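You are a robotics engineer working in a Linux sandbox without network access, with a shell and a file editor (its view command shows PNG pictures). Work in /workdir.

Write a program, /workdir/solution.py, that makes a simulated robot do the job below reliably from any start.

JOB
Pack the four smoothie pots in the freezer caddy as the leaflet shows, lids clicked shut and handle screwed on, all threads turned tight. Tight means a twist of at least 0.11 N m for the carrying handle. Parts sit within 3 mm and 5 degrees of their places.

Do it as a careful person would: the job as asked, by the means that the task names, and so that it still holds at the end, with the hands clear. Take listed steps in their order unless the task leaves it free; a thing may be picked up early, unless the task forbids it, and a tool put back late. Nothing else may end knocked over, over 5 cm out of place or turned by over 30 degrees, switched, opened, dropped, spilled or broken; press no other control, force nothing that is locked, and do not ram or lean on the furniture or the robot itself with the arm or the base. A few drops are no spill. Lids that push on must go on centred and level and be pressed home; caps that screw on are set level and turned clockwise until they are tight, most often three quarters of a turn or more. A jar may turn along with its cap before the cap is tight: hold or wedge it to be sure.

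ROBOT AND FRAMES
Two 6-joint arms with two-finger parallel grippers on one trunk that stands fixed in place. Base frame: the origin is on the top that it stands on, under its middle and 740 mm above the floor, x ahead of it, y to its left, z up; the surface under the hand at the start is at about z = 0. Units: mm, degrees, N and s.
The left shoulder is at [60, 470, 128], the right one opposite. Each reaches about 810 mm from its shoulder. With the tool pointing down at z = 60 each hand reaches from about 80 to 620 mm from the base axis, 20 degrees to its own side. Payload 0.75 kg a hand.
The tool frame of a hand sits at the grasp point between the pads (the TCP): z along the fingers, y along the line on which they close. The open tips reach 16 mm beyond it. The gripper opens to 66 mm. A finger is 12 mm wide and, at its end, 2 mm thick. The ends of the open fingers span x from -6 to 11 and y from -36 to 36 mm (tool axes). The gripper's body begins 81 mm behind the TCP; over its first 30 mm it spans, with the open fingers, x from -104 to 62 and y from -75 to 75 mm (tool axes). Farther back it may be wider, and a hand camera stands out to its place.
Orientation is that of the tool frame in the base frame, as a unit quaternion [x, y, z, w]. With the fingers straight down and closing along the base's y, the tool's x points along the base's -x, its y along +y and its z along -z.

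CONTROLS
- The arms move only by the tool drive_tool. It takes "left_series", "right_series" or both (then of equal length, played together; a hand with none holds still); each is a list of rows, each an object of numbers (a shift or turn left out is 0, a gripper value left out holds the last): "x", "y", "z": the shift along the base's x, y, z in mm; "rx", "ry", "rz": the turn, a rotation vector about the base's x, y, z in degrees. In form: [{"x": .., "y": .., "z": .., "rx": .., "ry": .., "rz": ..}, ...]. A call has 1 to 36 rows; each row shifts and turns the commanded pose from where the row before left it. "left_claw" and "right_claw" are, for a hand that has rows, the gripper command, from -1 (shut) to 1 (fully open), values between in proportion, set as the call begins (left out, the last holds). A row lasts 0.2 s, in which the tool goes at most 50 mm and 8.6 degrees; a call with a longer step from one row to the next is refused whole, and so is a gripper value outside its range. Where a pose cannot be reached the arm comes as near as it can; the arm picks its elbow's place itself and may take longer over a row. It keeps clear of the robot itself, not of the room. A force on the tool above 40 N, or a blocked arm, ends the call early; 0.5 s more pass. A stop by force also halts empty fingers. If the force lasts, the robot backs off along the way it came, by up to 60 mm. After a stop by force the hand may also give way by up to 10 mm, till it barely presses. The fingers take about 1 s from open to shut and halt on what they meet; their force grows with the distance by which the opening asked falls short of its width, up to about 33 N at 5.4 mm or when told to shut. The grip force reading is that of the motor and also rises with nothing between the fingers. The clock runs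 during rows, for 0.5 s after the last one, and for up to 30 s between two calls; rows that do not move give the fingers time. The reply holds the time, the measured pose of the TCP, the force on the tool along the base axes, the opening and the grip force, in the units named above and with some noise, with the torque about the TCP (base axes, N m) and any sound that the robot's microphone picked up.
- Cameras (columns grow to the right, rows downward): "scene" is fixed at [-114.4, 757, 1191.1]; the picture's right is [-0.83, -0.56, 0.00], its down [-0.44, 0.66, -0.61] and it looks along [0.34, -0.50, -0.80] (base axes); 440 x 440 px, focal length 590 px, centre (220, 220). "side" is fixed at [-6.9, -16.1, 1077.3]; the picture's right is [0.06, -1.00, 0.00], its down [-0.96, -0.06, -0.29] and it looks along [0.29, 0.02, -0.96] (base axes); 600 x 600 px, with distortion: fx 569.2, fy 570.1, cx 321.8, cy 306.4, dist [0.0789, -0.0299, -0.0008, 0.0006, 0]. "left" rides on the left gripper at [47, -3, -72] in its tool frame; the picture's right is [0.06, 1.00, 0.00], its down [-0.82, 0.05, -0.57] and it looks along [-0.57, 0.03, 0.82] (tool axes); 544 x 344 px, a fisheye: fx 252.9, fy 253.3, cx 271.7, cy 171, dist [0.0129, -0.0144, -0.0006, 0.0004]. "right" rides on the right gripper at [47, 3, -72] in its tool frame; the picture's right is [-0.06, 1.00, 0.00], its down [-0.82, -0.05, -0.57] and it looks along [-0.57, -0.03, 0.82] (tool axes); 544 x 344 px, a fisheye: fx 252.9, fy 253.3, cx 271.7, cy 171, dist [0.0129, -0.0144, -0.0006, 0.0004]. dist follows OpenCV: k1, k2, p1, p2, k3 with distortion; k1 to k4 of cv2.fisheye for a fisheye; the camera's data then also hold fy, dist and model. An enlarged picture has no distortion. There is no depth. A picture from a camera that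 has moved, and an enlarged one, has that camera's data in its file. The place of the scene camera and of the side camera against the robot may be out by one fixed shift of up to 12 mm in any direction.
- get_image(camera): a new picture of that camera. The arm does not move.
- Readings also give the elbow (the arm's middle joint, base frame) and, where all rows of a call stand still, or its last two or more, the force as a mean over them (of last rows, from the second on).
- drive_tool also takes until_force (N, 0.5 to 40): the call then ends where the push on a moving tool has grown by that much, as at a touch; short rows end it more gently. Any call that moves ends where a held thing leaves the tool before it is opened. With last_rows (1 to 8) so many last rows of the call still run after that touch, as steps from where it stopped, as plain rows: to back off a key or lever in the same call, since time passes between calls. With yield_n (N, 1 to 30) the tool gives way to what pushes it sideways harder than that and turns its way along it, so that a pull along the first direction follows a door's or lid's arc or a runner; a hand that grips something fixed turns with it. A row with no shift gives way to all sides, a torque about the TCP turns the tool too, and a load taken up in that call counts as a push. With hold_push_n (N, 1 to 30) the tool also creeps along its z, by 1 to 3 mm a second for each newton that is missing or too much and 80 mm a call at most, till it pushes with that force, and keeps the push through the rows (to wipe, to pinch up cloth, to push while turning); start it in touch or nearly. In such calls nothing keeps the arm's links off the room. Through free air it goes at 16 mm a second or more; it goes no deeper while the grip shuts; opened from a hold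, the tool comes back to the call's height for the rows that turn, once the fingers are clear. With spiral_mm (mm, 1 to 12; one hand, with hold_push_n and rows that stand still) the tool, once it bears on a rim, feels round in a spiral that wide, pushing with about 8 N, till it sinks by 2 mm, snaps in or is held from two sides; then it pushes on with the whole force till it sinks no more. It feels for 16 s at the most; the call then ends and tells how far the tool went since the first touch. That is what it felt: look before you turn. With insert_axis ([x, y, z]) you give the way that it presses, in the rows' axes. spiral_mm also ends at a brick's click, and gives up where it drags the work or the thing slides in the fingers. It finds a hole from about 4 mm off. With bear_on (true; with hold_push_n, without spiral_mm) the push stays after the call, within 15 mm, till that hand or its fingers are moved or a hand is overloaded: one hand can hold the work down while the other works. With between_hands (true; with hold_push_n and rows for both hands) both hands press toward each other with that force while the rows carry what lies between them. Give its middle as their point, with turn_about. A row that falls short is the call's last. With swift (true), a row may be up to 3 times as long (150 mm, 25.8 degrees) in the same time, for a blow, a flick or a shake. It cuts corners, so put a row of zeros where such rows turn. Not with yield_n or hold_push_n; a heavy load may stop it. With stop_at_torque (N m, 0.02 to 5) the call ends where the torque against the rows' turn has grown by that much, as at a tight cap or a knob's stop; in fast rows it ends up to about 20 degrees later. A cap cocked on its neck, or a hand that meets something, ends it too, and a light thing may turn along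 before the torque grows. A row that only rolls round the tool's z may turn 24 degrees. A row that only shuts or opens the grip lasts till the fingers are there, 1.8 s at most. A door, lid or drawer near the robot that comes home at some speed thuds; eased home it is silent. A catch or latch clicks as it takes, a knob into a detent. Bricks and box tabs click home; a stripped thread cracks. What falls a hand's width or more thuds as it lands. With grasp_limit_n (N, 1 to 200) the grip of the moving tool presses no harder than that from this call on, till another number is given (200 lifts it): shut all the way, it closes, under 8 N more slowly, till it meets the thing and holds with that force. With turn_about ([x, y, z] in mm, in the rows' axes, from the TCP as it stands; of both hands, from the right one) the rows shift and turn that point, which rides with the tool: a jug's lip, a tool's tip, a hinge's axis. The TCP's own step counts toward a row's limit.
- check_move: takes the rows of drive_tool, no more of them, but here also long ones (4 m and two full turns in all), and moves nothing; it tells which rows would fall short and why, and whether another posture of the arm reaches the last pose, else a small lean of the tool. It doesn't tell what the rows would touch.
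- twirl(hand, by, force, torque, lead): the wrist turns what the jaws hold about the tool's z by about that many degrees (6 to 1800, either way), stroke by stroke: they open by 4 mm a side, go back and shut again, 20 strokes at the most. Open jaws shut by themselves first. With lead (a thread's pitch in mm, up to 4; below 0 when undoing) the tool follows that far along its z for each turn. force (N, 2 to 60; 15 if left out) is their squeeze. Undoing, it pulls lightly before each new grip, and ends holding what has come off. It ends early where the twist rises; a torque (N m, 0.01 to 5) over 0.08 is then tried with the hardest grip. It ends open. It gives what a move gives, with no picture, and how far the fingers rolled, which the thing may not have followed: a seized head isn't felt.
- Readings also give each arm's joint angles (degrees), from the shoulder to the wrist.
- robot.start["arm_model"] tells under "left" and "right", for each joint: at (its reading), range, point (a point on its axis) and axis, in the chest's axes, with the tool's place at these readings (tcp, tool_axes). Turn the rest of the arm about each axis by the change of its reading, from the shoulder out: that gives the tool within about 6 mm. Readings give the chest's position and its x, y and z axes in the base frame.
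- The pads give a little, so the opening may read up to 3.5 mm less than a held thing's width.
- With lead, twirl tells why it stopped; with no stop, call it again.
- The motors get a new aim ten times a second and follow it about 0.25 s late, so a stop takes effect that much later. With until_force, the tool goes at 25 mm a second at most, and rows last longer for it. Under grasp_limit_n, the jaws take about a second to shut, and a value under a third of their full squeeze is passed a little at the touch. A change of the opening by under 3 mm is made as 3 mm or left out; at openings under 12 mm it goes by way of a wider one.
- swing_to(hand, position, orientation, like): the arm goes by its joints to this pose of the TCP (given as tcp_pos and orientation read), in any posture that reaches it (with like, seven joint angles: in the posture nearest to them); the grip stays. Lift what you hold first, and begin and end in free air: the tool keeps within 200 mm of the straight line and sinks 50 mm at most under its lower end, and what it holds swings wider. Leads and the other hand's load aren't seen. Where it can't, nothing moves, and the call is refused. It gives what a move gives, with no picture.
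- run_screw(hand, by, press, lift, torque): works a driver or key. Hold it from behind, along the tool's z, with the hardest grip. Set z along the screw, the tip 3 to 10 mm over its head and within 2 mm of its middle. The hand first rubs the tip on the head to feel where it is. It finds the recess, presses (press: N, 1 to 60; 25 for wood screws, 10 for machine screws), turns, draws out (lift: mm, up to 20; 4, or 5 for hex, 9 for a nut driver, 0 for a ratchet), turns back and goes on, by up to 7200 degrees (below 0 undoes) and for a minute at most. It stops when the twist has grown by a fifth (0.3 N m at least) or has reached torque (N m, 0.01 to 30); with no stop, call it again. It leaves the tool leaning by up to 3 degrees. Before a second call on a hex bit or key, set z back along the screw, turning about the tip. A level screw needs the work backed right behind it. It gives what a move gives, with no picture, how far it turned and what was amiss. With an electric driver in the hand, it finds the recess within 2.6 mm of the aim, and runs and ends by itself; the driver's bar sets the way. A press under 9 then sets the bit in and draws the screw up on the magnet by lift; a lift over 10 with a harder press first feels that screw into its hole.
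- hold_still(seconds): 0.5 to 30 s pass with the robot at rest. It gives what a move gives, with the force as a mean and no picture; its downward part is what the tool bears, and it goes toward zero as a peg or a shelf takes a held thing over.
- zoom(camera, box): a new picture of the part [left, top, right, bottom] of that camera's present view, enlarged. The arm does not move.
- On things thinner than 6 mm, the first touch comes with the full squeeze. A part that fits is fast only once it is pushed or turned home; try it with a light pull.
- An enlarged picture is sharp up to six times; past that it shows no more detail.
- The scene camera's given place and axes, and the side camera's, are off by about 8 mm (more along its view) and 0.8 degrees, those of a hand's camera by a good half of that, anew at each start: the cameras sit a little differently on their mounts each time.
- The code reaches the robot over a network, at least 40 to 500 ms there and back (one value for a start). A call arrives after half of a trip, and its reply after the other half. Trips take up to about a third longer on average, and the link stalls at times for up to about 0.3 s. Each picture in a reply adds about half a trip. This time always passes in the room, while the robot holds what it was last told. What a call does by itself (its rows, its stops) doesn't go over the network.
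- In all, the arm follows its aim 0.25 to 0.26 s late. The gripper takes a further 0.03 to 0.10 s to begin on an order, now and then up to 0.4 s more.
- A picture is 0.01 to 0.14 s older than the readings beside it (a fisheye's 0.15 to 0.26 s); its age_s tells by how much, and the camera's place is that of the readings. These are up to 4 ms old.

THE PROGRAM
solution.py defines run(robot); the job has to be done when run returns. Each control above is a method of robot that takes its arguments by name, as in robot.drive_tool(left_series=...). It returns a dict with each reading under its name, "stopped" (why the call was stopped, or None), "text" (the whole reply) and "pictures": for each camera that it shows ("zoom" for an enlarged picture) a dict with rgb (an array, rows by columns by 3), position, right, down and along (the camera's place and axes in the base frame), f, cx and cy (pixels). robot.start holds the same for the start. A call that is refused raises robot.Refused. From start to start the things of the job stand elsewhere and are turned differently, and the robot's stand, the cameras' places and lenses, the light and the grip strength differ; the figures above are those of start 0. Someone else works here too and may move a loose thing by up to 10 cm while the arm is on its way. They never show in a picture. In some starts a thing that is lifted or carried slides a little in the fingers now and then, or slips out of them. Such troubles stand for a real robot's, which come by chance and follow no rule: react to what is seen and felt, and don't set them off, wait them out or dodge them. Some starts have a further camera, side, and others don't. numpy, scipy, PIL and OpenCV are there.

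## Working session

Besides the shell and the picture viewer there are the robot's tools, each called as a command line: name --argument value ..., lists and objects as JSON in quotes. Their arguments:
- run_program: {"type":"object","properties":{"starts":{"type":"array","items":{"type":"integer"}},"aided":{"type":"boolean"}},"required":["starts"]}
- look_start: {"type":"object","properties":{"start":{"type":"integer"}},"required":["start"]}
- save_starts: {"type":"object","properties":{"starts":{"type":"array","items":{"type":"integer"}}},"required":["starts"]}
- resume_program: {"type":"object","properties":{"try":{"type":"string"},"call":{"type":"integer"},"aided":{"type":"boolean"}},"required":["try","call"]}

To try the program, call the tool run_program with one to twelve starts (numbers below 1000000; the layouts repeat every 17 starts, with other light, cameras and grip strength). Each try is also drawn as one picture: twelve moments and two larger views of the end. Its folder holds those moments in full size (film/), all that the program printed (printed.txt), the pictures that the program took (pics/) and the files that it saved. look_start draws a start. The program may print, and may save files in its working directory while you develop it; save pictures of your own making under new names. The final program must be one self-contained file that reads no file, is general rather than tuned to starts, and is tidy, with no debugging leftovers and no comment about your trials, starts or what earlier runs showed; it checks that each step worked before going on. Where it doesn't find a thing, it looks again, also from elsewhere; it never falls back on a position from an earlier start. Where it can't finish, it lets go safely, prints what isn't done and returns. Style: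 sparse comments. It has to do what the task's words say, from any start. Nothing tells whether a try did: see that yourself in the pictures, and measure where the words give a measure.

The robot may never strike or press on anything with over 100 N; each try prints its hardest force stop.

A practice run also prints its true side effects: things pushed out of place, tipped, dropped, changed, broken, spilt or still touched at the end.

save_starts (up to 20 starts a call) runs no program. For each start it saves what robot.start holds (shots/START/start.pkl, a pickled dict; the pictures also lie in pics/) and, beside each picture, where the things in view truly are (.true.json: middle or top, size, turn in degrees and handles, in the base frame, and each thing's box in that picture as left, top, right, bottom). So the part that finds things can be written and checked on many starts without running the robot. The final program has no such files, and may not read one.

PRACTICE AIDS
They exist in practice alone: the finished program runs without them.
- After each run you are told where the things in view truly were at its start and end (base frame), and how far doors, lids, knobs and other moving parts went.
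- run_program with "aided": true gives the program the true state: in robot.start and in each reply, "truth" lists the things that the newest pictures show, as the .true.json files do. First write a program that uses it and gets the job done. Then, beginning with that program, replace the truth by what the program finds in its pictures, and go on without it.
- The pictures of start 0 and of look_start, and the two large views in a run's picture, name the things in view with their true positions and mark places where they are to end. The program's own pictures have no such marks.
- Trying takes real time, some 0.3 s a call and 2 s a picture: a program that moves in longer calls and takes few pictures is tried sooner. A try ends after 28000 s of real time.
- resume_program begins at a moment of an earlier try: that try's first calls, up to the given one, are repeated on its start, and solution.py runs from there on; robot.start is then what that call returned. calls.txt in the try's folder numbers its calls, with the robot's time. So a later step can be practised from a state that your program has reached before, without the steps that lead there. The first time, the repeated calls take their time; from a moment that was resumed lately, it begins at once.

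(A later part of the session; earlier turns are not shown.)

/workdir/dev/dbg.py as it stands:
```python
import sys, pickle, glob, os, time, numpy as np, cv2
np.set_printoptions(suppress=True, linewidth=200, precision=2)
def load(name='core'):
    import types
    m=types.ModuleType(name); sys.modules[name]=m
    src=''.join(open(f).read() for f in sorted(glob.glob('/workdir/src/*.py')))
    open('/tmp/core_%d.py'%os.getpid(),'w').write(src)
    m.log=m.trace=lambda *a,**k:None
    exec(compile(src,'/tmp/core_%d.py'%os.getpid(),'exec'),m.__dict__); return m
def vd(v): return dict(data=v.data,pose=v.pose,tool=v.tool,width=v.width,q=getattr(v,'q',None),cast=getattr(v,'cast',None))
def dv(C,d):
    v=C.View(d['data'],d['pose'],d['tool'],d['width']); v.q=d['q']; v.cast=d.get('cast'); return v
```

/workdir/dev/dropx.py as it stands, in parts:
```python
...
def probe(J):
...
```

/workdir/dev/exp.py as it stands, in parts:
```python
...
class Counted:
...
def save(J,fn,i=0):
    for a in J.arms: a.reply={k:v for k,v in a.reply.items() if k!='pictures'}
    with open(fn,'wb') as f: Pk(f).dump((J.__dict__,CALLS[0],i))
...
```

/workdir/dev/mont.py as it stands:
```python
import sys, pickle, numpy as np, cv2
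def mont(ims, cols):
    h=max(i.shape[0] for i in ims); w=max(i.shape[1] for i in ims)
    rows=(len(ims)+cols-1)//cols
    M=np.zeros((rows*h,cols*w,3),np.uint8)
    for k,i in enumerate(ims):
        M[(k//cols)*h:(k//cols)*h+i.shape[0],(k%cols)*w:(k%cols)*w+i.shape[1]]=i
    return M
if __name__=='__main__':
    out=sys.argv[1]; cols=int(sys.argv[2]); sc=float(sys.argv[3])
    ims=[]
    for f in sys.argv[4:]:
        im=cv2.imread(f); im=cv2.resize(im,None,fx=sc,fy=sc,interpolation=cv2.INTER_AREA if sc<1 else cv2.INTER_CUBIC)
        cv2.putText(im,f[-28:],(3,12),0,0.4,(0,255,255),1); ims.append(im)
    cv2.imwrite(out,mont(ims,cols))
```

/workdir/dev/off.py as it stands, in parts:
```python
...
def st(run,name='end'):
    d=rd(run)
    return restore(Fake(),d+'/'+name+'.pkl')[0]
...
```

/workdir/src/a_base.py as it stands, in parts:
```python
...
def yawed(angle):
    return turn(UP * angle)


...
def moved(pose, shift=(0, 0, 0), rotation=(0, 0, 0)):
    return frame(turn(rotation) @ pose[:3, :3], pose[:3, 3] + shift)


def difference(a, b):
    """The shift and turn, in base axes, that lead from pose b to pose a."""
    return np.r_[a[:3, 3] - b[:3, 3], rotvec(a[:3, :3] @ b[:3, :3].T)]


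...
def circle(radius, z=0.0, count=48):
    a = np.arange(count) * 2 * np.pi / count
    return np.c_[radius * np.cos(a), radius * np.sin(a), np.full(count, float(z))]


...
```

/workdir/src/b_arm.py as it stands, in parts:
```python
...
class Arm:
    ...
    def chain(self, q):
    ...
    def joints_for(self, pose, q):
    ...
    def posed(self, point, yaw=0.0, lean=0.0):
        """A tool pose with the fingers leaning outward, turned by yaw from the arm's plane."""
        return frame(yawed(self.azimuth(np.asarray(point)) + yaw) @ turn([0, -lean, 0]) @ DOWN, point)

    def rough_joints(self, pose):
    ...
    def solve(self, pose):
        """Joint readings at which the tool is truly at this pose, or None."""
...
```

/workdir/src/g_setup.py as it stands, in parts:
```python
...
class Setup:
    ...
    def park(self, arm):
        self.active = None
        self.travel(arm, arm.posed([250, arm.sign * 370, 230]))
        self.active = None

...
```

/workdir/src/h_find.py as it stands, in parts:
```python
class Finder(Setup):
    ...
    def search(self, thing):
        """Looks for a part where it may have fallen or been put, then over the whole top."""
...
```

```bash
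cd /workdir && cat src/k_job.py; cat dev/exp.py dev/sol_play.py dev/off.py dev/brief.py dev/build.py; cat solution.py
```

```text
# ---------------------------------------------------------------- the job

LID_SHUT = 75.0
HANDLE_SEATED = 85.4
TIGHT = 0.26  # N m as read, which includes about 0.06 of the wrist's friction
STROKE_END = 150.0
TRIES = 6
NUDGES = 6


class Job(Placer):
    """The leaflet's steps, each with its check."""

    def __init__(self, robot):
        super().__init__(robot)
        self.doubts = []

    def put_pot(self, pot, well):
        arm, target = self.fetch(pot, self.seat(well, WELL_FLOOR + POT.half), well)
        goal = self.hover(arm, target, DECK + 3)
        for _ in range(4):
            for height in (19, 14):
                arm.settle(moved(goal, UP * height), 0.8, 1.5, 3)
            height = (arm.pose - self.sight(arm, target))[2, 3]
            log("  pot down", height, difference(goal, arm.pose))  #dev
            if height < 17.5:
                break
            arm.go(self.raised(arm, goal, goal[2, 3] + 27), 4)
            goal = self.line_up(arm, target, 25, 0.6, 1.5)
        else:
            raise Trouble("the pot does not enter its well")
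        # From here on the well guides the pot.
        goal = moved(arm.pose, -UP * height)
        for height in (8, 1.5):
            arm.settle(moved(goal, UP * height), 1.2, 1.5, 2)
            log("  pot down", height, difference(goal, arm.pose))  #dev
        arm.go(moved(goal, -UP * 0.5), 3)
        self.let_go(arm, OPEN)

    def pot_is_in(self, pot, well):
        off = self.seated(pot, self.seat(well, WELL_FLOOR + POT.half), (1, 1, 1, 1, 1, 1))
        if off is None or norm(off[:3, 3]) > 3 or tilt_of(off) > 3:
            return False
        self.centres[well].append(WELLS[well] + np.clip(0.75 * off[:2, 3], -1, 1))
        return True

    def put_filling(self, thing, well):
        """The fingers don't fit into the pot: they lower the part as far as they can and let it go there."""
        arm, target = self.fetch(thing, self.seat(well, RIM + 3), well)
        goal = self.hover(arm, target, RIM + 4, 1.2)
        width = 2 * thing.kind.radius + 2.5
        fingers = carry(inverse(thing.held), np.r_[finger_end(width, -1), finger_end(width, 1)])
        lower = target[2, 3] - RIM - 1.5 + fingers[norm(fingers[:, :2]) > POT_INSIDE - 0.8, 2].min()
        target[2, 3] -= lower
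        arm.go(moved(goal, UP * (2.5 - lower)), 5)
        arm.settle(moved(goal, -UP * lower), 0.5, 0.9, 4, 0.25)
        self.line_up(arm, target, 0, 0.6, 1.1, 0.4)
        arm.load, thing.pose, thing.held = None, arm.pose @ thing.held, None
        arm.jaws(width)
        arm.jaws(arm.width - 6)
        self.rise(arm, 25, 8)

    def filling_is_in(self, thing, well):
        """Looks for the part in its pot, and nudges it till the stack is centred. A block slides with what is pressed on it."""
        kind, fruit, stack = thing.kind, thing.kind is FRUIT[well], self.centres[well]
        seat = self.seat(well, POT_BED + kind.half + 2 * BLOCKS[well].half * fruit)
        for left in range(NUDGES, -1, -1):
            off = self.seated(thing, seat, (5, 5, 0.3, 2, 2, 10), well)
            if off is None:
                return False
            at = (seat @ off)[:2, 3]
            layers = np.array(stack[2:] + [at])
            worst = norm(np.array(stack) - layers[:, None]).max()
            slip, shift = np.r_[layers[0] - at, 0], np.r_[np.mean(stack[:2], 0) - layers.mean(0), 0]
            log("  stack", round(worst, 1), np.array(stack[1:] + [at]).ravel() - np.tile(stack[0], len(stack)))  #dev
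            if worst < (2.3 if fruit else 1.9) or not left:
                break
            if norm(slip) > (1.2 if kind is STRAWBERRY else 2.2) or fruit and norm(shift) < 1:
                slip = slip * (abs(slip) == abs(slip).max()) if kind.square else slip
                if self.nudge(thing, well, slip, False):
                    continue
                shift = slip
            if not self.nudge(thing, well, shift, True):
                break
        if worst > 3 or tilt_of(off) > 5 or kind.square and abs(wrap(bearing(off[:3, 0]), 90)) > 5:
            self.doubts.append("the %s is not within 3 mm and 5 degrees of its place" % kind.name)
        stack.append(at)
        return True

    def put_lid(self, lid, well):
        arm, target = self.fetch(lid, self.seat(well, LID_SHUT + 2.5, 1), well)
        for each in self.arms:
            each.sounds.clear()
        goal = self.hover(arm, target, RIM + 3)
        arm.go(goal, 4)
        self.let_go(arm, OPEN)

    def lid_is_on(self, lid, well):
        off = self.seated(lid, self.seat(well, LID_SHUT + 1, 1), (3, 3, 2, 5, 5, 1))
        return off is not None and norm(off[:2, 3]) < 2.5 and off[2, 3] < 3 and tilt_of(off) < 3.5

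    def clicked(self):
        return any(re.search("snap|click", sound) for arm in self.arms for sound in arm.sounds)

    def press_lid(self, well):
        """Presses a lid home with the fingertips, harder and harder till it clicks."""
        lid = next(thing for thing in self.room.in_well(well) if thing.kind is LID)

        def poses():
            for arm, lean, yaw in product(self.arms, range(0, 41, 8), (0, -45, 45)):
                tool = arm.posed(carry(lid.pose, [0, 0, LID.half]), yaw, lean)
                tool[:3, 3] -= tool[:3, :3] @ [6.0 * (lean > 0), 0, TIP]
                q = arm.solve(moved(tool, UP * 12))
                if q is not None and self.room.gap(carry(tool, hand_points(20)), self.room.in_well(well)) > 4:
                    yield lean / 10 + abs(yaw) / 90 + max(65 - q[2], 0) ** 2 / 300 + 2 * (arm is not self.active), arm, tool

        strain, *choice = least(poses())
        if strain == np.inf:
            raise Trouble("no hand can reach the lid")
        arm, tool = choice
        self.travel(arm, self.raised(arm, tool, tool[2, 3] + 25), 20)
        arm.settle(moved(tool, UP * 6), 1.2, 2, 6)
        arm.go(tool, 3)
        q = arm.solve(tool)
        for force in (8, 13, 18, 23, 28, 33):
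            arm.bear_down(q, force)
            log("  press", force, difference(arm.pose, tool)[:3], arm.force, arm.sounds)  #dev
            if self.clicked() or arm.force[2] > 35:
                break
        arm.go(moved(tool, UP * 15), 6)
        if not self.clicked():
            raise Trouble("the lid does not click shut")

    def put_handle(self, handle, well):
        """Lowers the handle onto the stud; where it only stands on the stud's top, feels for it a little aside."""
        arm, target = self.fetch(handle, self.seat(well, HANDLE_SEATED))
        goal = self.hover(arm, target, STUD + 3.5)
        for x, y in ((0, 0), (-1.7, 0), (1.7, 0), (0, -1.7), (0, 1.7), (-3.2, 0), (3.2, 0)):
            aside = moved(goal, goal[:3, :2] @ (x, y))
            for height in (15, 11, 7, 4, 2):
                arm.settle(self.raised(arm, aside, aside[2, 3] + height), 0.8, 2, 4 if height == 15 else 2)
                log("  handle down", height, difference(aside, arm.pose), arm.force)  #dev
            goal = self.sight(arm, target)
            if (arm.pose - goal)[2, 3] < 7.5:
                self.stroke(arm)
                return self.let_go(arm, 54)
        raise Trouble("the handle does not go onto the stud")

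    def handle_is_on(self, handle, well):
        off = self.seated(handle, self.seat(well, HANDLE_SEATED), (0.5, 0.5, 3, 1, 1, 1))
        return off is not None and norm(off[:2, 3]) < 2.5 and off[2, 3] < 6 and tilt_of(off) < 4

    def stroke(self, arm):
        """One clockwise stroke with a light push; tells whether the twist rose."""
        arm.bear_down(arm.q, 2)
        free = arm.roll(STROKE_END - arm.spin * arm.q[5], 4, stop_at_torque=0.1)
        log("  stroke", free, arm.q, arm.twist, arm.force, arm.pose[2, 3])  #dev
        return not free

    def tighten(self, arm):
        """Creeps on till the twist has read tight twice; tells whether it did."""
        firm = 0
        for _ in range(14):
            arm.roll(2, 1, rest=3)
            log("  tighten", arm.q[5], arm.twist, arm.width)  #dev
            firm += arm.twist > TIGHT
            if firm == 2 or arm.twist > 1.4 * TIGHT:
                return True
        return False

    def screw_handle(self):
        handle = self.room.in_well("stud")[0]
        arm, held = handle.grip.arm, handle.grip.held

        def tool(spin):
            pose = arm.posed(self.room.caddy[:3, 3] + UP * handle.at[2], spin)
            return self.leaned(arm, frame(pose[:3, :3], pose[:3, 3] - pose[:3, :3] @ held[:3, 3]), handle.at + UP * 35, 4)

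        self.travel(arm, self.raised(arm, tool(0), tool(0)[2, 3] + 45), 54)
        arm.go(moved(tool(0), UP * 3), 8)
        for _ in range(10):
            arm.go_joints(np.r_[arm.q[:5], -arm.spin * STROKE_END], 30)
            view = arm.look(box=LOAD_BOX)
            caddy = self.caddy_in(view)
            pose, share = fit(HANDLE, [view], caddy @ self.seat("stud", handle.at[2]), (0.3, 0.3, 2, 0.3, 0.3, 1))
            handle.pose = self.room.caddy @ inverse(caddy) @ pose
            log("  handle", round(share, 2), (inverse(caddy) @ pose)[:3, 3], view=(HANDLE, pose, view))  #dev
            arm.settle(tool(STROKE_END), 0.8, 2, 6)
            arm.jaws(0, grasp_limit_n=HANDLE.force)
            if abs(arm.width + 1 - 2 * HANDLE.radius) > 4:
                raise Trouble("the handle is not between the fingers")
            tight = self.stroke(arm) and self.tighten(arm)
            arm.jaws(54)
            if tight:
                break
        self.rise(arm, 45, 8)
        if not tight or not self.handle_is_on(handle, "stud") or handle.at[2] > HANDLE_SEATED + 1.8:
            raise Trouble("the handle is not screwed down tight")

    def place(self, kind, well, put, check):
        """Brings a part of this kind to its place, unless a mishap has already left it there."""
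        place = carry(self.room.caddy, self.seat(well, 0)[:3, 3])
        thing = min((thing for thing in self.room.things if thing.kind is kind and not thing.well),
                    key=lambda thing: norm((thing.at - place)[:2]))
        if not (norm((thing.at - place)[:2]) < 50 and check(thing, well)):
            put(thing, well)
            if not check(thing, well):
                raise Trouble("the %s is not in its place" % kind.name)
        thing.well = well

    def steps(self):
        yield "calibrating the arms", self.calibrate
        yield "finding the parts", self.take_stock
        for well in WELLS:
            yield "pot in the %s well" % well, partial(self.place, POT, well, self.put_pot, self.pot_is_in)
        for well, kind in [*BLOCKS.items(), *FRUIT.items()]:
            yield "%s in its pot" % kind.name, partial(self.place, kind, well, self.put_filling, self.filling_is_in)
        for well in WELLS:
            yield "lid on the %s pot" % well, partial(self.place, LID, well, self.put_lid, self.lid_is_on)
            yield "that lid clicked shut", partial(self.press_lid, well)
        yield "handle on the stud", partial(self.place, HANDLE, "stud", self.put_handle, self.handle_is_on)
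        yield "handle turned tight", self.screw_handle

    def recover(self):
        """Puts back what a hand still holds, and gets the hand clear."""
        arm = self.active
        if arm is None:
            return
        thing = arm.load
        arm.drive([STILL])
        if thing is not None:
            if abs(arm.width + 2 - thing.grip.width) < 6:
                self.rise(arm, 55, 8)
                self.set_down(arm, thing.origin)
                return
            thing.assume(carry(arm.pose, thing.held[:3, 3])[:2])
            arm.load, thing.held = None, None
        elif arm.width > 8:
            arm.jaws(min(OPEN, arm.width + (12 if carry(arm.pose, PINCH)[2] < 60 or arm.pose[2, 3] > 110 else 0)))
        arm.unstick()
        self.rise(arm, 40, 10)

    def persist(self, step):
        """Does a step, trying again after a mishap."""
        for attempt in range(TRIES):
            try:
                if attempt:
                    self.recover()
                    if self.room.bare is not None:
                        self.check_caddy(self.active or self.arms[0])
                return step()
            except Trouble as trouble:
                log("TROUBLE", trouble)  #dev
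                last = trouble
        raise last

    def stand_clear(self):
        for _ in range(3):
            try:
                if self.active is not None:
                    self.recover()
                    self.park(self.active)
                return
            except Trouble as trouble:
                print("While clearing the hands:", trouble)


def run(robot):
    job = Job(robot)
    steps = list(job.steps())
    try:
        while steps:
            job.persist(steps[0][1])
            steps.pop(0)
    except Trouble as trouble:
        print("Stopped because %s. Not done: %s." % (trouble, "; ".join(name for name, _ in steps)))
    job.stand_clear()
    for doubt in job.doubts:
        print("Not right:", doubt)
    if not steps and not job.doubts:
        print("The caddy is packed.")
import sys
sys.path.insert(0,'/workdir/dev')
from vis import *
out=open('out.txt','w'); os.makedirs('v',exist_ok=True); N=[0]; TR=[]; CALLS=[0]; T0=time.time()
TRUTH=[None]
def truth_rel(thing,seat):
    T=TRUTH[0]
    if not T: return ()
    cad=[t for t in T if 'caddy' in t['name']]
    if not cad: return ()
    c=frame(yawed(cad[0]['yaw']),[*cad[0]['centre'][:2],0]); n=thing.kind.name
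    K=[carry(inverse(c),t['centre'])-seat[:3,3] for t in T if (t['name']=='freezer pot' if n=='pot' else n in t['name'])]
    K=[k for k in K if norm(k[:2])<30]
    return ('TRUE',K[0]) if K else ()
def P(*a,view=None,truth=None):
    if truth: a=a+truth_rel(*truth)
    if view is not None:
        N[0]+=1; a=a+('#%d'%N[0],); k,p,v=view
        cv2.imwrite('v/%03d.jpg'%N[0],draw(k,p,v,None) if k is not None else v.rgb[...,::-1])
        cv2.imwrite('v/%03d.png'%N[0],v.rgb[...,::-1])
        d=vd(v); d['data']={a:b for a,b in d['data'].items() if a!='rgb'}; pickle.dump((k and k.name,p,d),open('v/%03d.pkl'%N[0],'wb'))
    print('%4d'%CALLS[0],*a,file=out,flush=True)
C.log=P
tf=open('trace.txt','w')
def tr(a,begin,goal,aim,heading): print(a.side[0],*np.r_[begin,goal,aim,a.q,heading,a.reply[a.side+'_contact_force']].round(3),file=tf,flush=True)
C.trace=tr
class Counted:
    def __init__(s,r,base=0): s.r=r; s.start=r.start; s.Refused=r.Refused; CALLS[0]=base
    def __getattr__(s,n):
        f=getattr(s.r,n)
        def g(**k):
            CALLS[0]+=1; r=f(**k)
            if n in('zoom','get_image'): TRUTH[0]=r.get('truth')
            ex=[l for l in r['text'].split('\n') if l.strip() and not any(w in l for w in('clock','left_','right_','chest','joints allow','icture','truth'))]
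            if ex and n not in('zoom','get_image'): P('   text',n,ex)
            return r
        return g
import io,traceback
class Pk(pickle.Pickler):
    def persistent_id(s,o): return o.name if isinstance(o,Kind) else 'ROBOT' if isinstance(o,Counted) else None
def save(J,fn,i=0):
    for a in J.arms: a.reply={k:v for k,v in a.reply.items() if k!='pictures'}
    with open(fn,'wb') as f: Pk(f).dump((J.__dict__,CALLS[0],i))
def restore(robot,fn):
    R=Counted(robot)
    class U(pickle.Unpickler):
        def persistent_load(s,n): return R if n=='ROBOT' else KINDS[n]
    J=Job.__new__(Job); d,CALLS[0],i=U(open(fn,'rb')).load(); J.__dict__.update(d); return J,i
def play(robot,fn=None,stop=99):
    J,i0=restore(robot,fn) if fn else (Job(Counted(robot)),0)
    try:
        for i,(name,f) in enumerate(J.steps()):
            if i<i0: continue
            if i>=stop: break
            P('=== STEP',i,name,'t=%.0f'%max(a.reply.get('clock',0) for a in J.arms),'real %.0f'%(time.time()-T0)); save(J,'s%02d.pkl'%i,i); J.persist(f)
        if stop==99: J.stand_clear()
    except SystemExit: pass
    except Exception as e: P('FAILED',traceback.format_exc())
    save(J,'end.pkl',i); P('end',J.doubts); return J
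def upgrade(J):
    for a in J.arms: a.spin=np.sign(a.axes[5]@a.home[:3,2])
    for t in J.room.things:
        if not hasattr(t,"missed"): t.missed=[]
    for w,c in J.centres.items():
        if not isinstance(c,list):
            J.centres[w]=[np.array(WELLS.get(w,(0,0)),float)]+[c]*any(t.kind is POT for t in J.room.in_well(w))+[(inverse(J.room.caddy)@t.pose)[:2,3] for t in J.room.in_well(w) if t.kind in BLOCKS.values()]
    return J
_restore=restore
def restore(robot,fn):
    J,i=_restore(robot,fn); return upgrade(J),i
def inject(J,p,seed,kinds=None):
    """practice only: lets things fall over the caddy"""
    rng=np.random.default_rng(seed); orig=Arm.drive; plan={}
    def drive(self,rows,claw=None,**o):
        t=self.load
        if t is not None and t not in plan: plan[t]=rng.uniform(-25,110) if rng.random()<p and (kinds is None or t.kind in kinds) else None
        if t is not None and plan[t] is not None and not o:
            at=carry(self.pose,t.held[:3,3]); P_=at+np.cumsum(np.array(rows)[:,:3],0)
            depth=95-abs(carry(inverse(J.room.caddy),P_)[:,:2]).max(1)
            run=np.cumsum(norm(np.array(rows)[:,:2])*(depth>-25))-25
            if run[-1]>-10 and depth[-1]>20:
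                f=np.linspace(0,len(rows),len(rows)*20+1); r=np.interp(f,np.arange(len(rows)+1),np.r_[-25,run]); k=f[min(np.searchsorted(r,min(plan[t],run[-1]-.01)),len(f)-1)]
                plan[t]=None; i=min(int(k),len(rows)-1)
                orig(self,list(rows[:i])+[np.array(rows[i])*(k-i)]+[STILL],claw)
                w=self.width; orig(self,[STILL],min(66,w+8)); P('INJECTED',t.kind.name,carry(inverse(J.room.caddy),carry(self.pose,t.held[:3,3])))
                orig(self,[STILL]*3,0); self.aim=None
                raise Trouble('injected slip')
        return orig(self,rows,claw,**o)
    Arm.drive=drive
def stress(robot,p,seed,kinds=None,stop=99,fn=None):
    J,i0=restore(robot,fn) if fn else (Job(Counted(robot)),0); inject(J,p,seed,kinds); C.TRIES=3
    for i,(name,f) in enumerate(J.steps()):
        if i<i0: continue
        if i>=stop: break
        P('=== STEP',i,name,'t=%.0f'%max(a.reply.get('clock',0) for a in J.arms),'real %.0f'%(time.time()-T0)); save(J,'s%02d.pkl'%i,i)
        try: J.persist(f)
        except Trouble as e: P('FAILED',name,e); break
        except Exception as e: P('FAILED',traceback.format_exc()); break
    save(J,'end.pkl',i); P('end',J.doubts)
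import sys; sys.path.insert(0,'/workdir/dev')
from exp import *
def run(robot): play(robot)
import sys,os
sys.path.insert(0,'/workdir/dev'); os.makedirs('/tmp/off',exist_ok=True); os.chdir('/tmp/off')
from exp import *
class Fake:
    start=None; Refused=Exception
def st(run,name='end'):
    d=rd(run)
    return restore(Fake(),d+'/'+name+'.pkl')[0]
C.log=lambda *a,view=None,truth=None:print(*a)
def getv(run,n):
    d=rd(run)
    k,p,v=pickle.load(open(d+'/v/%03d.pkl'%n,'rb')); v['data']['rgb']=cv2.imread(d+'/v/%03d.png'%n)[...,::-1].copy()
    return k and KINDS[k],p,dv(C,v)
def lines(run): return open(rd(run)+'/out.txt').read().split('\n')
def show(run,ns,cols=4,scale=.5,out='/tmp/m.png'):
    d=rd(run)
    ims=[]
    for n in ns:
        im=cv2.imread(d+'/v/%03d.jpg'%n); s=int(640*scale); im=cv2.resize(im,(s,s*im.shape[0]//im.shape[1]),interpolation=cv2.INTER_AREA)
        c=np.zeros((s,s,3),np.uint8); c[:im.shape[0]]=im[:s]; cv2.putText(c,str(n),(2,14),0,.5,(0,255,255)); ims.append(c)
    ims+=[ims[0]*0]*(-len(ims)%cols)
    cv2.imwrite(out,np.vstack([np.hstack(ims[i:i+cols]) for i in range(0,len(ims),cols)]))
def rd(run):
    if isinstance(run,tuple): return '/workdir/runs/%03d_start%d'%run
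    return glob.glob('/workdir/runs/%03d_*'%run)[0]
def showm(items,cols=4,scale=.5,out='/tmp/m.png',ext='jpg'):
    ims=[]; s=int(640*scale)
    for run,n in items:
        im=cv2.imread(rd(run)+'/v/%03d.%s'%(n,ext)); im=cv2.resize(im,(s,s*im.shape[0]//im.shape[1]),interpolation=cv2.INTER_AREA)
        c=np.zeros((s,s,3),np.uint8); c[:im.shape[0]]=im[:s]; cv2.putText(c,'%s #%d'%(run,n),(2,14),0,.5,(0,255,255)); ims.append(c)
    ims+=[ims[0]*0]*(-len(ims)%cols)
    cv2.imwrite(out,np.vstack([np.hstack(ims[i:i+cols]) for i in range(0,len(ims),cols)]))
import sys,glob,re
for d in sorted(glob.glob('/workdir/runs/%03d_*'%int(sys.argv[1]))):
    if len(sys.argv)>2 and not d.endswith('start'+sys.argv[2]): continue
    print('#####',d)
    for l in open(d+'/out.txt'):
        if re.search(r'TROUBLE|FAILED|SLID|stack|nudge|seated (pot|lid|handle)|end |search|tighten|text|Error|STEP 2[23]|plan.*relay [-\d]|calibrated',l) and 'heard: snap' not in l: print(l.rstrip()[:170])
import glob,re,sys,subprocess
src=''.join(open(f).read() for f in sorted(glob.glob('/workdir/src/*.py')))
src=''.join(l for l in src.splitlines(True) if not l.rstrip().endswith('#dev'))
assert 'log(' not in src.replace('np.log(','') and 'trace(' not in src
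open('/workdir/solution.py','w').write(src)
compile(src,'solution.py','exec')
print(len(src.splitlines()),'lines; longest',max(map(len,src.splitlines())))
subprocess.run([sys.executable,'-m','pyflakes','/workdir/solution.py'])
import sys; sys.path.insert(0,'/workdir/dev')
from exp import *
def run(robot):
    seed=int(abs(robot.start['left_tcp_pos'][0]*10+robot.start['left_tcp_pos'][1]*1000))
    stress(robot,0.45,seed,[*BLOCKS.values(),*FRUIT.values(),LID] if seed%2 else [*FRUIT.values(),LID,POT])
```

```bash
cd /workdir && grep -n "" runs/036_start2/out.txt | tail -45 | cut -c1-260; tail -12 runs/036_start2/trace.txt; tail -30 runs/036_start2/calls.txt | cut -c1-250
```

```text
483:1027   gripped [ 0.7  -0.43  0.45 -0.65 -0.13 -0.22] w 58.3 [ 84.01 -20.6  155.22   3.31  45.91  -0.3 ]
484:1028   reference 0.92 [-0.9   0.19 -0.47 -0.34 -0.79 -0.09] #173
485:1032   in hand 0.83 w 58.3 [-0.    0.03 -0.   -0.08 -0.04  0.01] #174
486:1032   caddy 121 126 [-0.05 -0.73  0.29 -0.1   0.04  0.  ]
487:1032   load at [ 3.57  1.07 22.35] TRUE [ 4.34  0.52 22.5 ]
488:1038   in hand 0.84 w 58.3 [-0.03  0.08 -0.02 -0.22  0.44  0.02] #175
489:1038   caddy 105 109 [ 0.24  0.33  0.42 -0.03 -0.12 -0.04]
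490:1038   load at [0.32 0.38 7.07] TRUE [ 0.26 -0.12  6.5 ]
491:1038   lined up [-0.26 -0.48  0.58  0.31  0.03  0.06] [63.42 34.49 63.8   3.35 81.3  -0.32]
492:1045   caddy 191 243 [0.03 0.04 0.55 0.12 0.06 0.04]
493:1045   seated lid 0.77 [0.06 0.79 0.98] tilt 0.5 yaw 0.0 left 0 TRUE [ 0.26 -0.12  0.  ] #176
494:1045 === STEP 19 that lid clicked shut t=1930 real 1699
495:1049   press 8 [-0.03  0.37 -0.87] [ 1.9 -7.6 16.8] []
496:1050   press 13 [-0.11  0.98 -1.02] [  4.1 -11.7  20.9] []
497:1051    text drive_tool ['heard: snap']
498:1051   press 18 [-0.84  0.84 -1.99] [ 2.3 -8.6 24.1] ['snap']
499:1052 === STEP 20 lid on the purple pot t=1945 real 1719
500:1054   inspect lid 0.96 [230.09 489.66   5.74] tilt 1.1 #177
501:1056   inspect lid 0.74 [230.44 489.57   4.64] tilt 1.1 #178
502:1056 plan lid direct 1.580725789168649 ('left', 0) relay inf False
503:1060   above 0.96 [ 0.09 -0.34  0.5  -0.04  0.01 -0.06] #179
504:1061    text drive_tool ["left hand out of reach, approached as far as the arm can: row 2 (row 2: the arm would meet the robot's body; short by 5.0 mm and 0.0 degrees)"]
505:1063    text drive_tool ["left hand out of reach, approached as far as the arm can: row 1 (row 1: the arm would meet the robot's body; short by 4.0 mm and 0.0 degrees)"]
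506:1065    text drive_tool ["left hand out of reach, approached as far as the arm can: row 1 (row 1: the arm would meet the robot's body; short by 6.0 mm and 1.0 degrees)"]
507:1067    text drive_tool ["left hand out of reach, approached as far as the arm can: row 1 (row 1: the arm would meet the robot's body; short by 8.0 mm and 1.0 degrees)"]
508:1069    text drive_tool ["left hand out of reach, approached as far as the arm can: row 1 (row 1: the arm would meet the robot's body; short by 11.0 mm and 1.0 degrees)"]
509:1071    text drive_tool ["left hand out of reach, approached as far as the arm can: row 1 (row 1: the arm would meet the robot's body; short by 10.0 mm and 1.0 degrees)"]
510:1073    text drive_tool ["left hand out of reach, approached as far as the arm can: row 1 (row 1: the arm would meet the robot's body; short by 9.0 mm and 1.0 degrees)"]
511:1075    text drive_tool ["left hand out of reach, approached as far as the arm can: row 1 (row 1: the arm would meet the robot's body; short by 10.0 mm and 1.0 degrees)"]
512:1077    text drive_tool ["left hand out of reach, approached as far as the arm can: row 1 (row 1: the arm would meet the robot's body; short by 11.0 mm and 1.0 degrees)"]
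513:1079    text drive_tool ["left hand out of reach, approached as far as the arm can: row 1 (row 1: the arm would meet the robot's body; short by 12.0 mm and 1.0 degrees)"]
514:1081    text drive_tool ["left hand out of reach, approached as far as the arm can: row 1 (row 1: the arm would meet the robot's body; short by 10.0 mm and 1.0 degrees)"]
515:1081 TROUBLE the fingers do not get round the lid
516:1087 TROUBLE the left arm came too near the robot's body
517:1093   caddy 237 288 [-0.39  0.05  0.36  0.    0.24 -0.05]
518:1095   inspect lid 0.97 [230.21 489.53   5.54] tilt 0.9 #180
519:1097   inspect lid 0.81 [230.49 489.35   4.84] tilt 1.3 #181
520:1097 plan lid direct 1.5865562600634457 ('left', 0) relay inf False
521:1099   above 0.86 [ 0.22 -0.47 -0.1   0.02  0.04 -0.03] #182
522:1102    text drive_tool ["left hand out of reach, approached as far as the arm can: row 1 (row 1: the arm would meet the robot's body; short by 6.0 mm and 0.0 degrees)"]
523:1104    text drive_tool ["left hand out of reach, approached as far as the arm can: row 1 (row 1: the arm would meet the robot's body; short by 8.0 mm and 1.0 degrees)"]
524:1106    text drive_tool ["left hand out of reach, approached as far as the arm can: row 1 (row 1: the arm would meet the robot's body; short by 9.0 mm and 1.0 degrees)"]
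525:1111 TROUBLE the left arm came too near the robot's body
526:1111 FAILED lid on the purple pot the left arm came too near the robot's body
527:1111 end []
l -7.31 -23.08 150.893 2.991 52.474 -79.7 -6.945 -18.386 153.473 2.894 45.189 -79.181 -6.825 -17.82 153.712 2.899 45.213 -79.273 -7.308 -23.014 150.903 2.993 52.516 -79.7 1.0 1.0 1.0 -1.0 -1.0 1.0 -1.8 -1.1 0.9
l -7.308 -23.014 150.903 2.993 52.516 -79.7 -6.945 -18.386 153.473 2.894 45.189 -79.181 -6.825 -17.82 153.712 2.899 45.213 -79.273 -7.308 -23.014 150.903 2.993 52.516 -79.7 1.0 1.0 1.0 -1.0 -1.0 1.0 0.3 1.5 2.5
l -7.392 -25.505 148.975 2.809 58.187 -79.6 -7.392 -30.588 143.646 2.818 68.599 -79.619 -7.483 -31.357 142.886 2.907 69.087 -79.933 -6.679 -30.512 143.802 2.823 68.616 -78.9 0.0 -1.0 -1.0 0.0 1.0 0.0 2.5 -0.9 0.8
l -6.679 -30.512 143.802 2.823 68.616 -78.9 56.969 9.639 80.382 3.126 83.104 -0.027 57.089 9.939 79.547 3.299 83.574 -0.119 56.778 9.869 80.444 3.191 83.573 -0.4 1.0 1.0 -1.0 1.0 1.0 1.0 -6.6 10.5 -7.0
l 56.736 9.799 80.507 3.311 83.482 -0.497 -7.003 -33.285 138.256 0.737 78.574 -33.794 -7.286 -34.094 138.45 0.736 78.959 -34.293 -6.684 -32.79 138.382 0.72 78.275 -33.9 -1.0 -1.0 1.0 -1.0 1.0 -1.0 2.5 1.6 -1.9
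l -6.657 -32.792 138.421 0.784 78.259 -33.941 18.757 -21.431 143.193 -13.603 68.528 129.066 18.887 -21.002 143.37 -13.6 68.597 129.066 18.805 -20.988 143.134 -13.488 68.91 129.1 1.0 1.0 1.0 -1.0 -1.0 1.0 2.0 0.2 -1.2
l 18.82 -20.791 142.999 -13.458 69.053 129.109 -8.662 -24.9 150.429 3.068 54.31 79.033 -9.02 -25.849 150.622 3.216 54.228 78.554 -8.896 -25.093 150.596 3.104 54.59 78.6 -1.0 -1.0 1.0 1.0 -1.0 -1.0 -2.6 1.9 1.1
l -8.748 -24.85 150.486 2.998 54.554 78.747 -8.465 -21.528 152.38 3.043 49.021 79.205 -8.322 -21.146 152.542 3.101 48.877 79.241 -8.708 -21.705 152.369 3.194 49.681 78.7 1.0 1.0 1.0 0.0 -1.0 1.0 -1.5 1.4 -2.9
l -8.708 -21.705 152.369 3.194 49.681 78.7 -8.708 -21.705 152.369 3.194 49.153 78.7 -8.751 -21.939 152.076 3.251 48.877 78.607 -8.71 -21.699 152.38 3.192 49.384 78.5 0.0 0.0 0.0 0.0 -1.0 0.0 -2.5 2.0 -4.1
l -8.71 -21.699 152.38 3.192 49.384 78.5 -8.465 -19.043 153.57 3.052 45.346 79.193 -8.269 -18.622 153.738 3.026 45.02 79.34 -8.722 -21.682 152.824 3.18 48.599 78.5 1.0 1.0 1.0 -1.0 -1.0 1.0 1.3 0.8 7.4
l -8.722 -21.682 152.824 3.18 48.599 78.5 -8.429 -18.749 153.83 3.18 44.787 78.5 -8.176 -18.327 154.13 3.217 44.46 78.503 -8.494 -21.406 152.892 3.105 48.2 78.7 1.0 1.0 1.0 0.0 -1.0 0.0 2.9 0.9 4.5
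l -8.494 -21.406 152.892 3.105 48.2 78.7 -8.494 -18.718 153.805 3.105 44.805 78.7 -8.486 -18.297 154.238 3.142 44.479 78.703 -8.493 -21.411 152.989 3.107 48.003 78.7 0.0 1.0 1.0 0.0 -1.0 0.0 0.8 0.8 5.8
1079 1988.6 s drive_tool
1080 1989.5 s swing_to
1081 1990.5 s drive_tool
1082 1991.4 s drive_tool
1083 1992.3 s drive_tool
1084 1993.4 s drive_tool
1085 1995.1 s drive_tool
1086 1996.1 s swing_to
1087 1997.0 s drive_tool
1088 1998.0 s drive_tool
1089 1999.1 s drive_tool
1090 2001.4 s drive_tool
1091 2005.6 s drive_tool
1092 2006.3 s zoom
1093 2010.4 s drive_tool
1094 2011.0 s zoom
1095 2018.2 s drive_tool
1096 2018.8 s zoom
1097 2022.5 s drive_tool
1098 2023.2 s zoom
1099 2025.2 s drive_tool
1100 2026.7 s drive_tool
1101 2027.6 s drive_tool
1102 2028.6 s swing_to
1103 2029.6 s drive_tool
1104 2030.5 s swing_to
1105 2031.4 s drive_tool
1106 2033.2 s drive_tool
1107 2034.9 s drive_tool
1108 2035.8 s swing_to
```

```bash
cd /workdir && cat dev/vis.py dev/ed.py && cat > solution.py <<'EOF'
import sys; sys.path.insert(0,'/workdir/dev')
from exp import *
def run(robot):
    J=Job(Counted(robot)); rng=np.random.default_rng(1); res=[]
    keys=("x","y","z","rx","ry","rz")
    for arm in J.arms:
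        J.park(arm)
        arm.go(arm.posed([330,arm.sign*470,200]),30)
        now=arm.chain(arm.aim)[0]
        n=0
        while n<(500 if arm.side=='left' else 150):
            r=rng.uniform(120,235); az=arm.sign*rng.uniform(-110,35); yaw=rng.uniform(-150,150); lean=rng.choice([0,0,rng.uniform(-24,24)])
            p=arm.shoulder*[1,1,0]+yawed(az)@[r,0,0]
            top=arm.posed(p+UP*150,yaw,lean); low=moved(top,-UP*140)
            if arm.solve(top) is None: continue
            n+=1
            mid=arm.posed(arm.shoulder*[1,1,0]+yawed(az/2)@[280,0,0]+UP*200,yaw/2,0)
            mid2=arm.posed(arm.shoulder*[1,1,0]+yawed(az)@[280,0,0]+UP*200,yaw,0)
            rows=[difference(mid,now),difference(mid2,mid),difference(top,mid2)]+[np.r_[0,0,-5.,0,0,0]]*29
            try:
                rep=robot.check_move(**{arm.side+'_series':[dict(zip(keys,map(float,x))) for x in rows]})
                res.append((arm.side,r,az,yaw,lean,top,rep['text']))
            except robot.Refused as e: res.append((arm.side,r,az,yaw,lean,top,'REF '+str(e)))
        J.park(arm)
    pickle.dump(res,open('probe.pkl','wb')); save(J,'end.pkl')
EOF
```

```text
import sys; sys.path.insert(0,'/workdir/dev')
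from dbg import *
from mont import mont
C=load(); globals().update({k:v for k,v in C.__dict__.items() if not k.startswith('__')})
KINDS={k.name:k for k in [POT,LID,HANDLE,*BLOCKS.values(),*FRUIT.values()]}
def draw(kind,pose,v,size=300,txt='',im=None):
    im=v.rgb[...,::-1].copy() if im is None else im
    for p in outline(kind,pose,v)[1]: cv2.circle(im,(int((p[0]-.5)*16),int((p[1]-.5)*16)),22,(0,255,255) if kind.name not in('mango','banana') else (255,0,0),-1,cv2.LINE_AA,4)
    if size: im=cv2.resize(im,(size,size*im.shape[0]//im.shape[1]),interpolation=cv2.INTER_AREA); cv2.putText(im,txt,(2,12),0,.42,(0,255,255))
    return im
def datasets():
    for f in sorted(glob.glob('/workdir/runs/01[01]_start*/data.pkl')): yield f.split('_start')[1].split('/')[0],pickle.load(open(f,'rb'))
def truth_of(D,name,at):
    T=[t for t in D['truth'] if name in t['name'] and not(name=='pot' and 'lid' in t['name']) and norm((t['centre']+D['shift']-at)[:2])<20]
    return T[0] if T else None
def sub(fn,a,b,n=1):
    fn='/workdir/src/'+fn+'.py'
    s=open(fn).read(); assert s.count(a)>=1,(fn,a); assert n==0 or s.count(a)==n,(fn,a,s.count(a)); open(fn,'w').write(s.replace(a,b))
def between(fn,a,b,new):
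    """replace from the start of a up to (not including) b"""
    fn='/workdir/src/'+fn+'.py'
    s=open(fn).read(); assert s.count(a)==1,(fn,a,s.count(a)); i=s.index(a); j=len(s) if b is None else s.index(b,i+1); open(fn,'w').write(s[:i]+new+s[j:])
```

run_program --starts '[2]'

```text
start 2: the program ran to its end; ended at 170 s after 658 calls; force stops 0; side effects: none; picture: runs/037_start2/film.png
truly, at the start (base frame, mm): freezer caddy middle [322.0, 50.0, 24.0], turned 5.0 degrees; freezer pot middle [480.0, 345.0, 39.0], turned -22.0 degrees; frozen spinach block middle [426.0, -192.0, 19.0], turned 58.0 degrees; banana chunk middle [327.0, -281.0, 20.0], turned -23.0 degrees; freezer pot middle [275.0, 330.0, 39.0], turned 111.0 degrees; frozen carrot block middle [479.0, -96.0, 17.0], turned -60.0 degrees; mango cube middle [275.0, -115.0, 19.0], turned -90.0 degrees; freezer pot middle [350.0, 320.0, 39.0], turned -90.0 degrees; frozen raspberry block middle [449.0, -258.0, 19.0], turned 100.0 degrees; hulled strawberry middle [374.0, -284.0, 22.0], turned -9.0 degrees; freezer pot middle [350.0, 230.0, 39.0], turned -90.0 degrees; frozen blueberry block middle [241.0, -269.0, 19.0], turned 83.0 degrees; kiwi chunk middle [349.0, -204.0, 17.0], turned -91.0 degrees; pot lid middle [384.0, 403.0, 14.0], turned -109.0 degrees; pot lid middle [231.0, 487.0, 6.0], turned -66.0 degrees; pot lid middle [73.0, 309.0, 6.0], turned -51.0 degrees
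truly, at the end (base frame, mm): freezer caddy middle [322.0, 50.0, 24.0], turned 5.0 degrees; freezer pot middle [480.0, 345.0, 39.0], turned -22.0 degrees; frozen spinach block middle [426.0, -192.0, 19.0], turned 58.0 degrees; banana chunk middle [327.0, -281.0, 20.0], turned -23.0 degrees; freezer pot middle [275.0, 330.0, 39.0], turned 111.0 degrees; frozen carrot block middle [479.0, -96.0, 17.0], turned -60.0 degrees; mango cube middle [275.0, -115.0, 19.0], turned -90.0 degrees; freezer pot middle [350.0, 320.0, 39.0], turned -90.0 degrees; frozen raspberry block middle [449.0, -258.0, 19.0], turned 100.0 degrees; hulled strawberry middle [374.0, -284.0, 22.0], turned -9.0 degrees; freezer pot middle [350.0, 230.0, 39.0], turned -90.0 degrees; frozen blueberry block middle [241.0, -269.0, 19.0], turned 83.0 degrees; kiwi chunk middle [349.0, -204.0, 17.0], turned -91.0 degrees; pot lid middle [384.0, 403.0, 14.0], turned -109.0 degrees; pot lid middle [231.0, 487.0, 6.0], turned -66.0 degrees; pot lid middle [73.0, 309.0, 6.0], turned -51.0 degrees
```

```bash
cd /workdir/dev && cat > /tmp/p1.py <<'EOF'
import sys; sys.path.insert(0,'/workdir/dev')
from off import *
R=pickle.load(open('/workdir/runs/037_start2/probe.pkl','rb'))
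import collections
print(len(R))
for r in R[:14]: print(r[0],np.round(r[1:5]),repr(r[6][:420]))
EOF
python /tmp/p1.py
```

```text
650
left [ 179.   28. -107.    0.] "left hand would fall short: row 24, 25, 26, 27, 28, 29, 30, 31, 32 (row 24: the arm would meet the robot's body; short by 4.0 mm and 0.0 degrees; no clear posture reaches the last pose from here; it does with the tool turned by [-3.0, 15.0, 0.0] degrees about the base axes)"
left [169.  10. -27.   0.] "left hand would fall short: row 32 (row 32: the arm would meet the robot's body; short by 5.0 mm and 0.0 degrees; no clear posture reaches the last pose from here; it does with the tool turned by [-14.0, 4.0, 0.0] degrees about the base axes)"
left [123.  -1.  11.   0.] "left hand would fall short: row 14, 15, 16, 17, 18, 19, 20, 21, 22, 23, 24, 25, 26, 27, 28, 29, 30, 31, 32 (row 14: the arm would meet the robot's body; short by 8.0 mm and 0.0 degrees; no clear posture reaches the last pose from here; it does with the tool turned by [-6.0, 29.0, 0.0] degrees about the base axes)"
left [ 155.  -44. -110.   -5.] "left hand would fall short: row 16, 17, 18, 19, 20, 21, 22, 23, 24, 25, 26, 27, 28, 29, 30, 31, 32 (row 16: the arm would meet the robot's body; short by 5.0 mm and 0.0 degrees; no clear posture reaches the last pose from here; it does with the tool turned by [27.0, 13.0, 2.0] degrees about the base axes)"
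left [143. -72.  75.   0.] "left hand would fall short: row 16, 17, 18, 19, 20, 21, 22, 23, 24, 25, 26, 27, 28, 29, 30, 31, 32 (row 16: the arm would meet the robot's body; short by 4.0 mm and 0.0 degrees; no clear posture reaches the last pose from here; it does with the tool turned by [30.0, 2.0, 0.0] degrees about the base axes)"
left [233.  29.  67.   0.] 'every row is in reach'
left [152. -87. 141.   0.] "left hand would fall short: row 20, 21, 22, 23, 24, 25, 26, 27, 28, 29, 30, 31, 32 (row 20: the arm would meet the robot's body; short by 3.0 mm and 0.0 degrees; no clear posture reaches the last pose from here; it does with the tool turned by [18.0, 24.0, 0.0] degrees about the base axes)"
left [192.   3.  34.   0.] 'every row is in reach'
left [125. -33. -12.   0.] "left hand would fall short: row 14, 15, 16, 17, 18, 19, 20, 21, 22, 23, 24, 25, 26, 27, 28, 29, 30, 31, 32 (row 14: the arm would meet the robot's body; short by 6.0 mm and 0.0 degrees; no clear posture reaches the last pose from here; it does with the tool turned by [21.0, 21.0, 0.0] degrees about the base axes)"
left [218. -24. -72.   0.] 'every row is in reach'
left [179. -36.  76.   0.] "left hand would fall short: row 26, 27, 28, 29, 30, 31, 32 (row 26: the arm would meet the robot's body; short by 7.0 mm and 0.0 degrees; no clear posture reaches the last pose from here; it does with the tool turned by [1.0, 15.0, 0.0] degrees about the base axes)"
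left [199.   4. -93.  15.] 'every row is in reach'
left [142. -98. 107.  17.] "left hand would fall short: row 12, 13, 14, 15, 16, 17, 18, 19, 20, 21, 22, 23, 24, 25, 26, 27, 28, 29, 30, 31, 32 (row 12: the arm would meet the robot's body; short by 3.0 mm and 0.0 degrees; no clear posture reaches the last pose from here)"
left [ 174.  -70. -148.    7.] 'every row is in reach'
```

```bash
cd /workdir/dev && cat > /tmp/p2.py <<'EOF'
import sys; sys.path.insert(0,'/workdir/dev')
from off import *
import re
R=pickle.load(open('/workdir/runs/037_start2/probe.pkl','rb'))
J=st((37,2)); A={a.side:a for a in J.arms}
D=[]
for side,r,az,yaw,lean,top,t in R:
    m=re.search(r'\(row (\d+): ([^;]*);',t)
    if not m: D.append((side,r,az,yaw,lean,top,0,''));continue
    k=int(m.group(1))
    if k<=4: print('early',side,round(r),round(az),round(yaw),round(lean),k,m.group(2)); continue
    D.append((side,r,az,yaw,lean,top,k,m.group(2)))
import collections; print(collections.Counter(d[7] for d in D))
W=700;H=450
im=np.full((2*H,2*W,3),255,np.uint8)
out=[]
for side,r,az,yaw,lean,top,k,why in D:
    a=A[side]
    pose=moved(top,-UP*5*((k-3.5) if k else 29))
    q=a.joints_for(pose,a.rough_joints(pose))
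    if q is None: continue
    out.append((side,r,az,yaw,lean,pose,q,k,why))
    if why and 'body' not in why: continue
    c=(0,0,255) if k else (0,160,0)
    if lean==0:
        cv2.circle(im,(int((yaw+150)/300*W),int((235-r)/115*H)),4,(int(255-pose[2,3]*1.7),0,int(pose[2,3]*1.7)) if k else c,-1)
        if k: cv2.putText(im,'%d'%pose[2,3],(int((yaw+150)/300*W)+4,int((235-r)/115*H)),0,.35,(0,0,0))
    cv2.circle(im,(W+int((q[2]-120)/50*W),int((q[4]-0)/100*H)),3,c,-1)
    if lean==0 and k: cv2.circle(im,(int((r-120)/115*W),H+int((150-pose[2,3])/150*H)),3,(255,0,0) if abs(yaw)<30 else (0,160,0) if abs(yaw)>120 else (0,0,255),-1)
cv2.imwrite('/tmp/m.png',im)
pickle.dump(out,open('/tmp/probe2.pkl','wb'))
EOF
python /tmp/p2.py
```

```text
Counter({"the arm would meet the robot's body": 334, '': 316})
```

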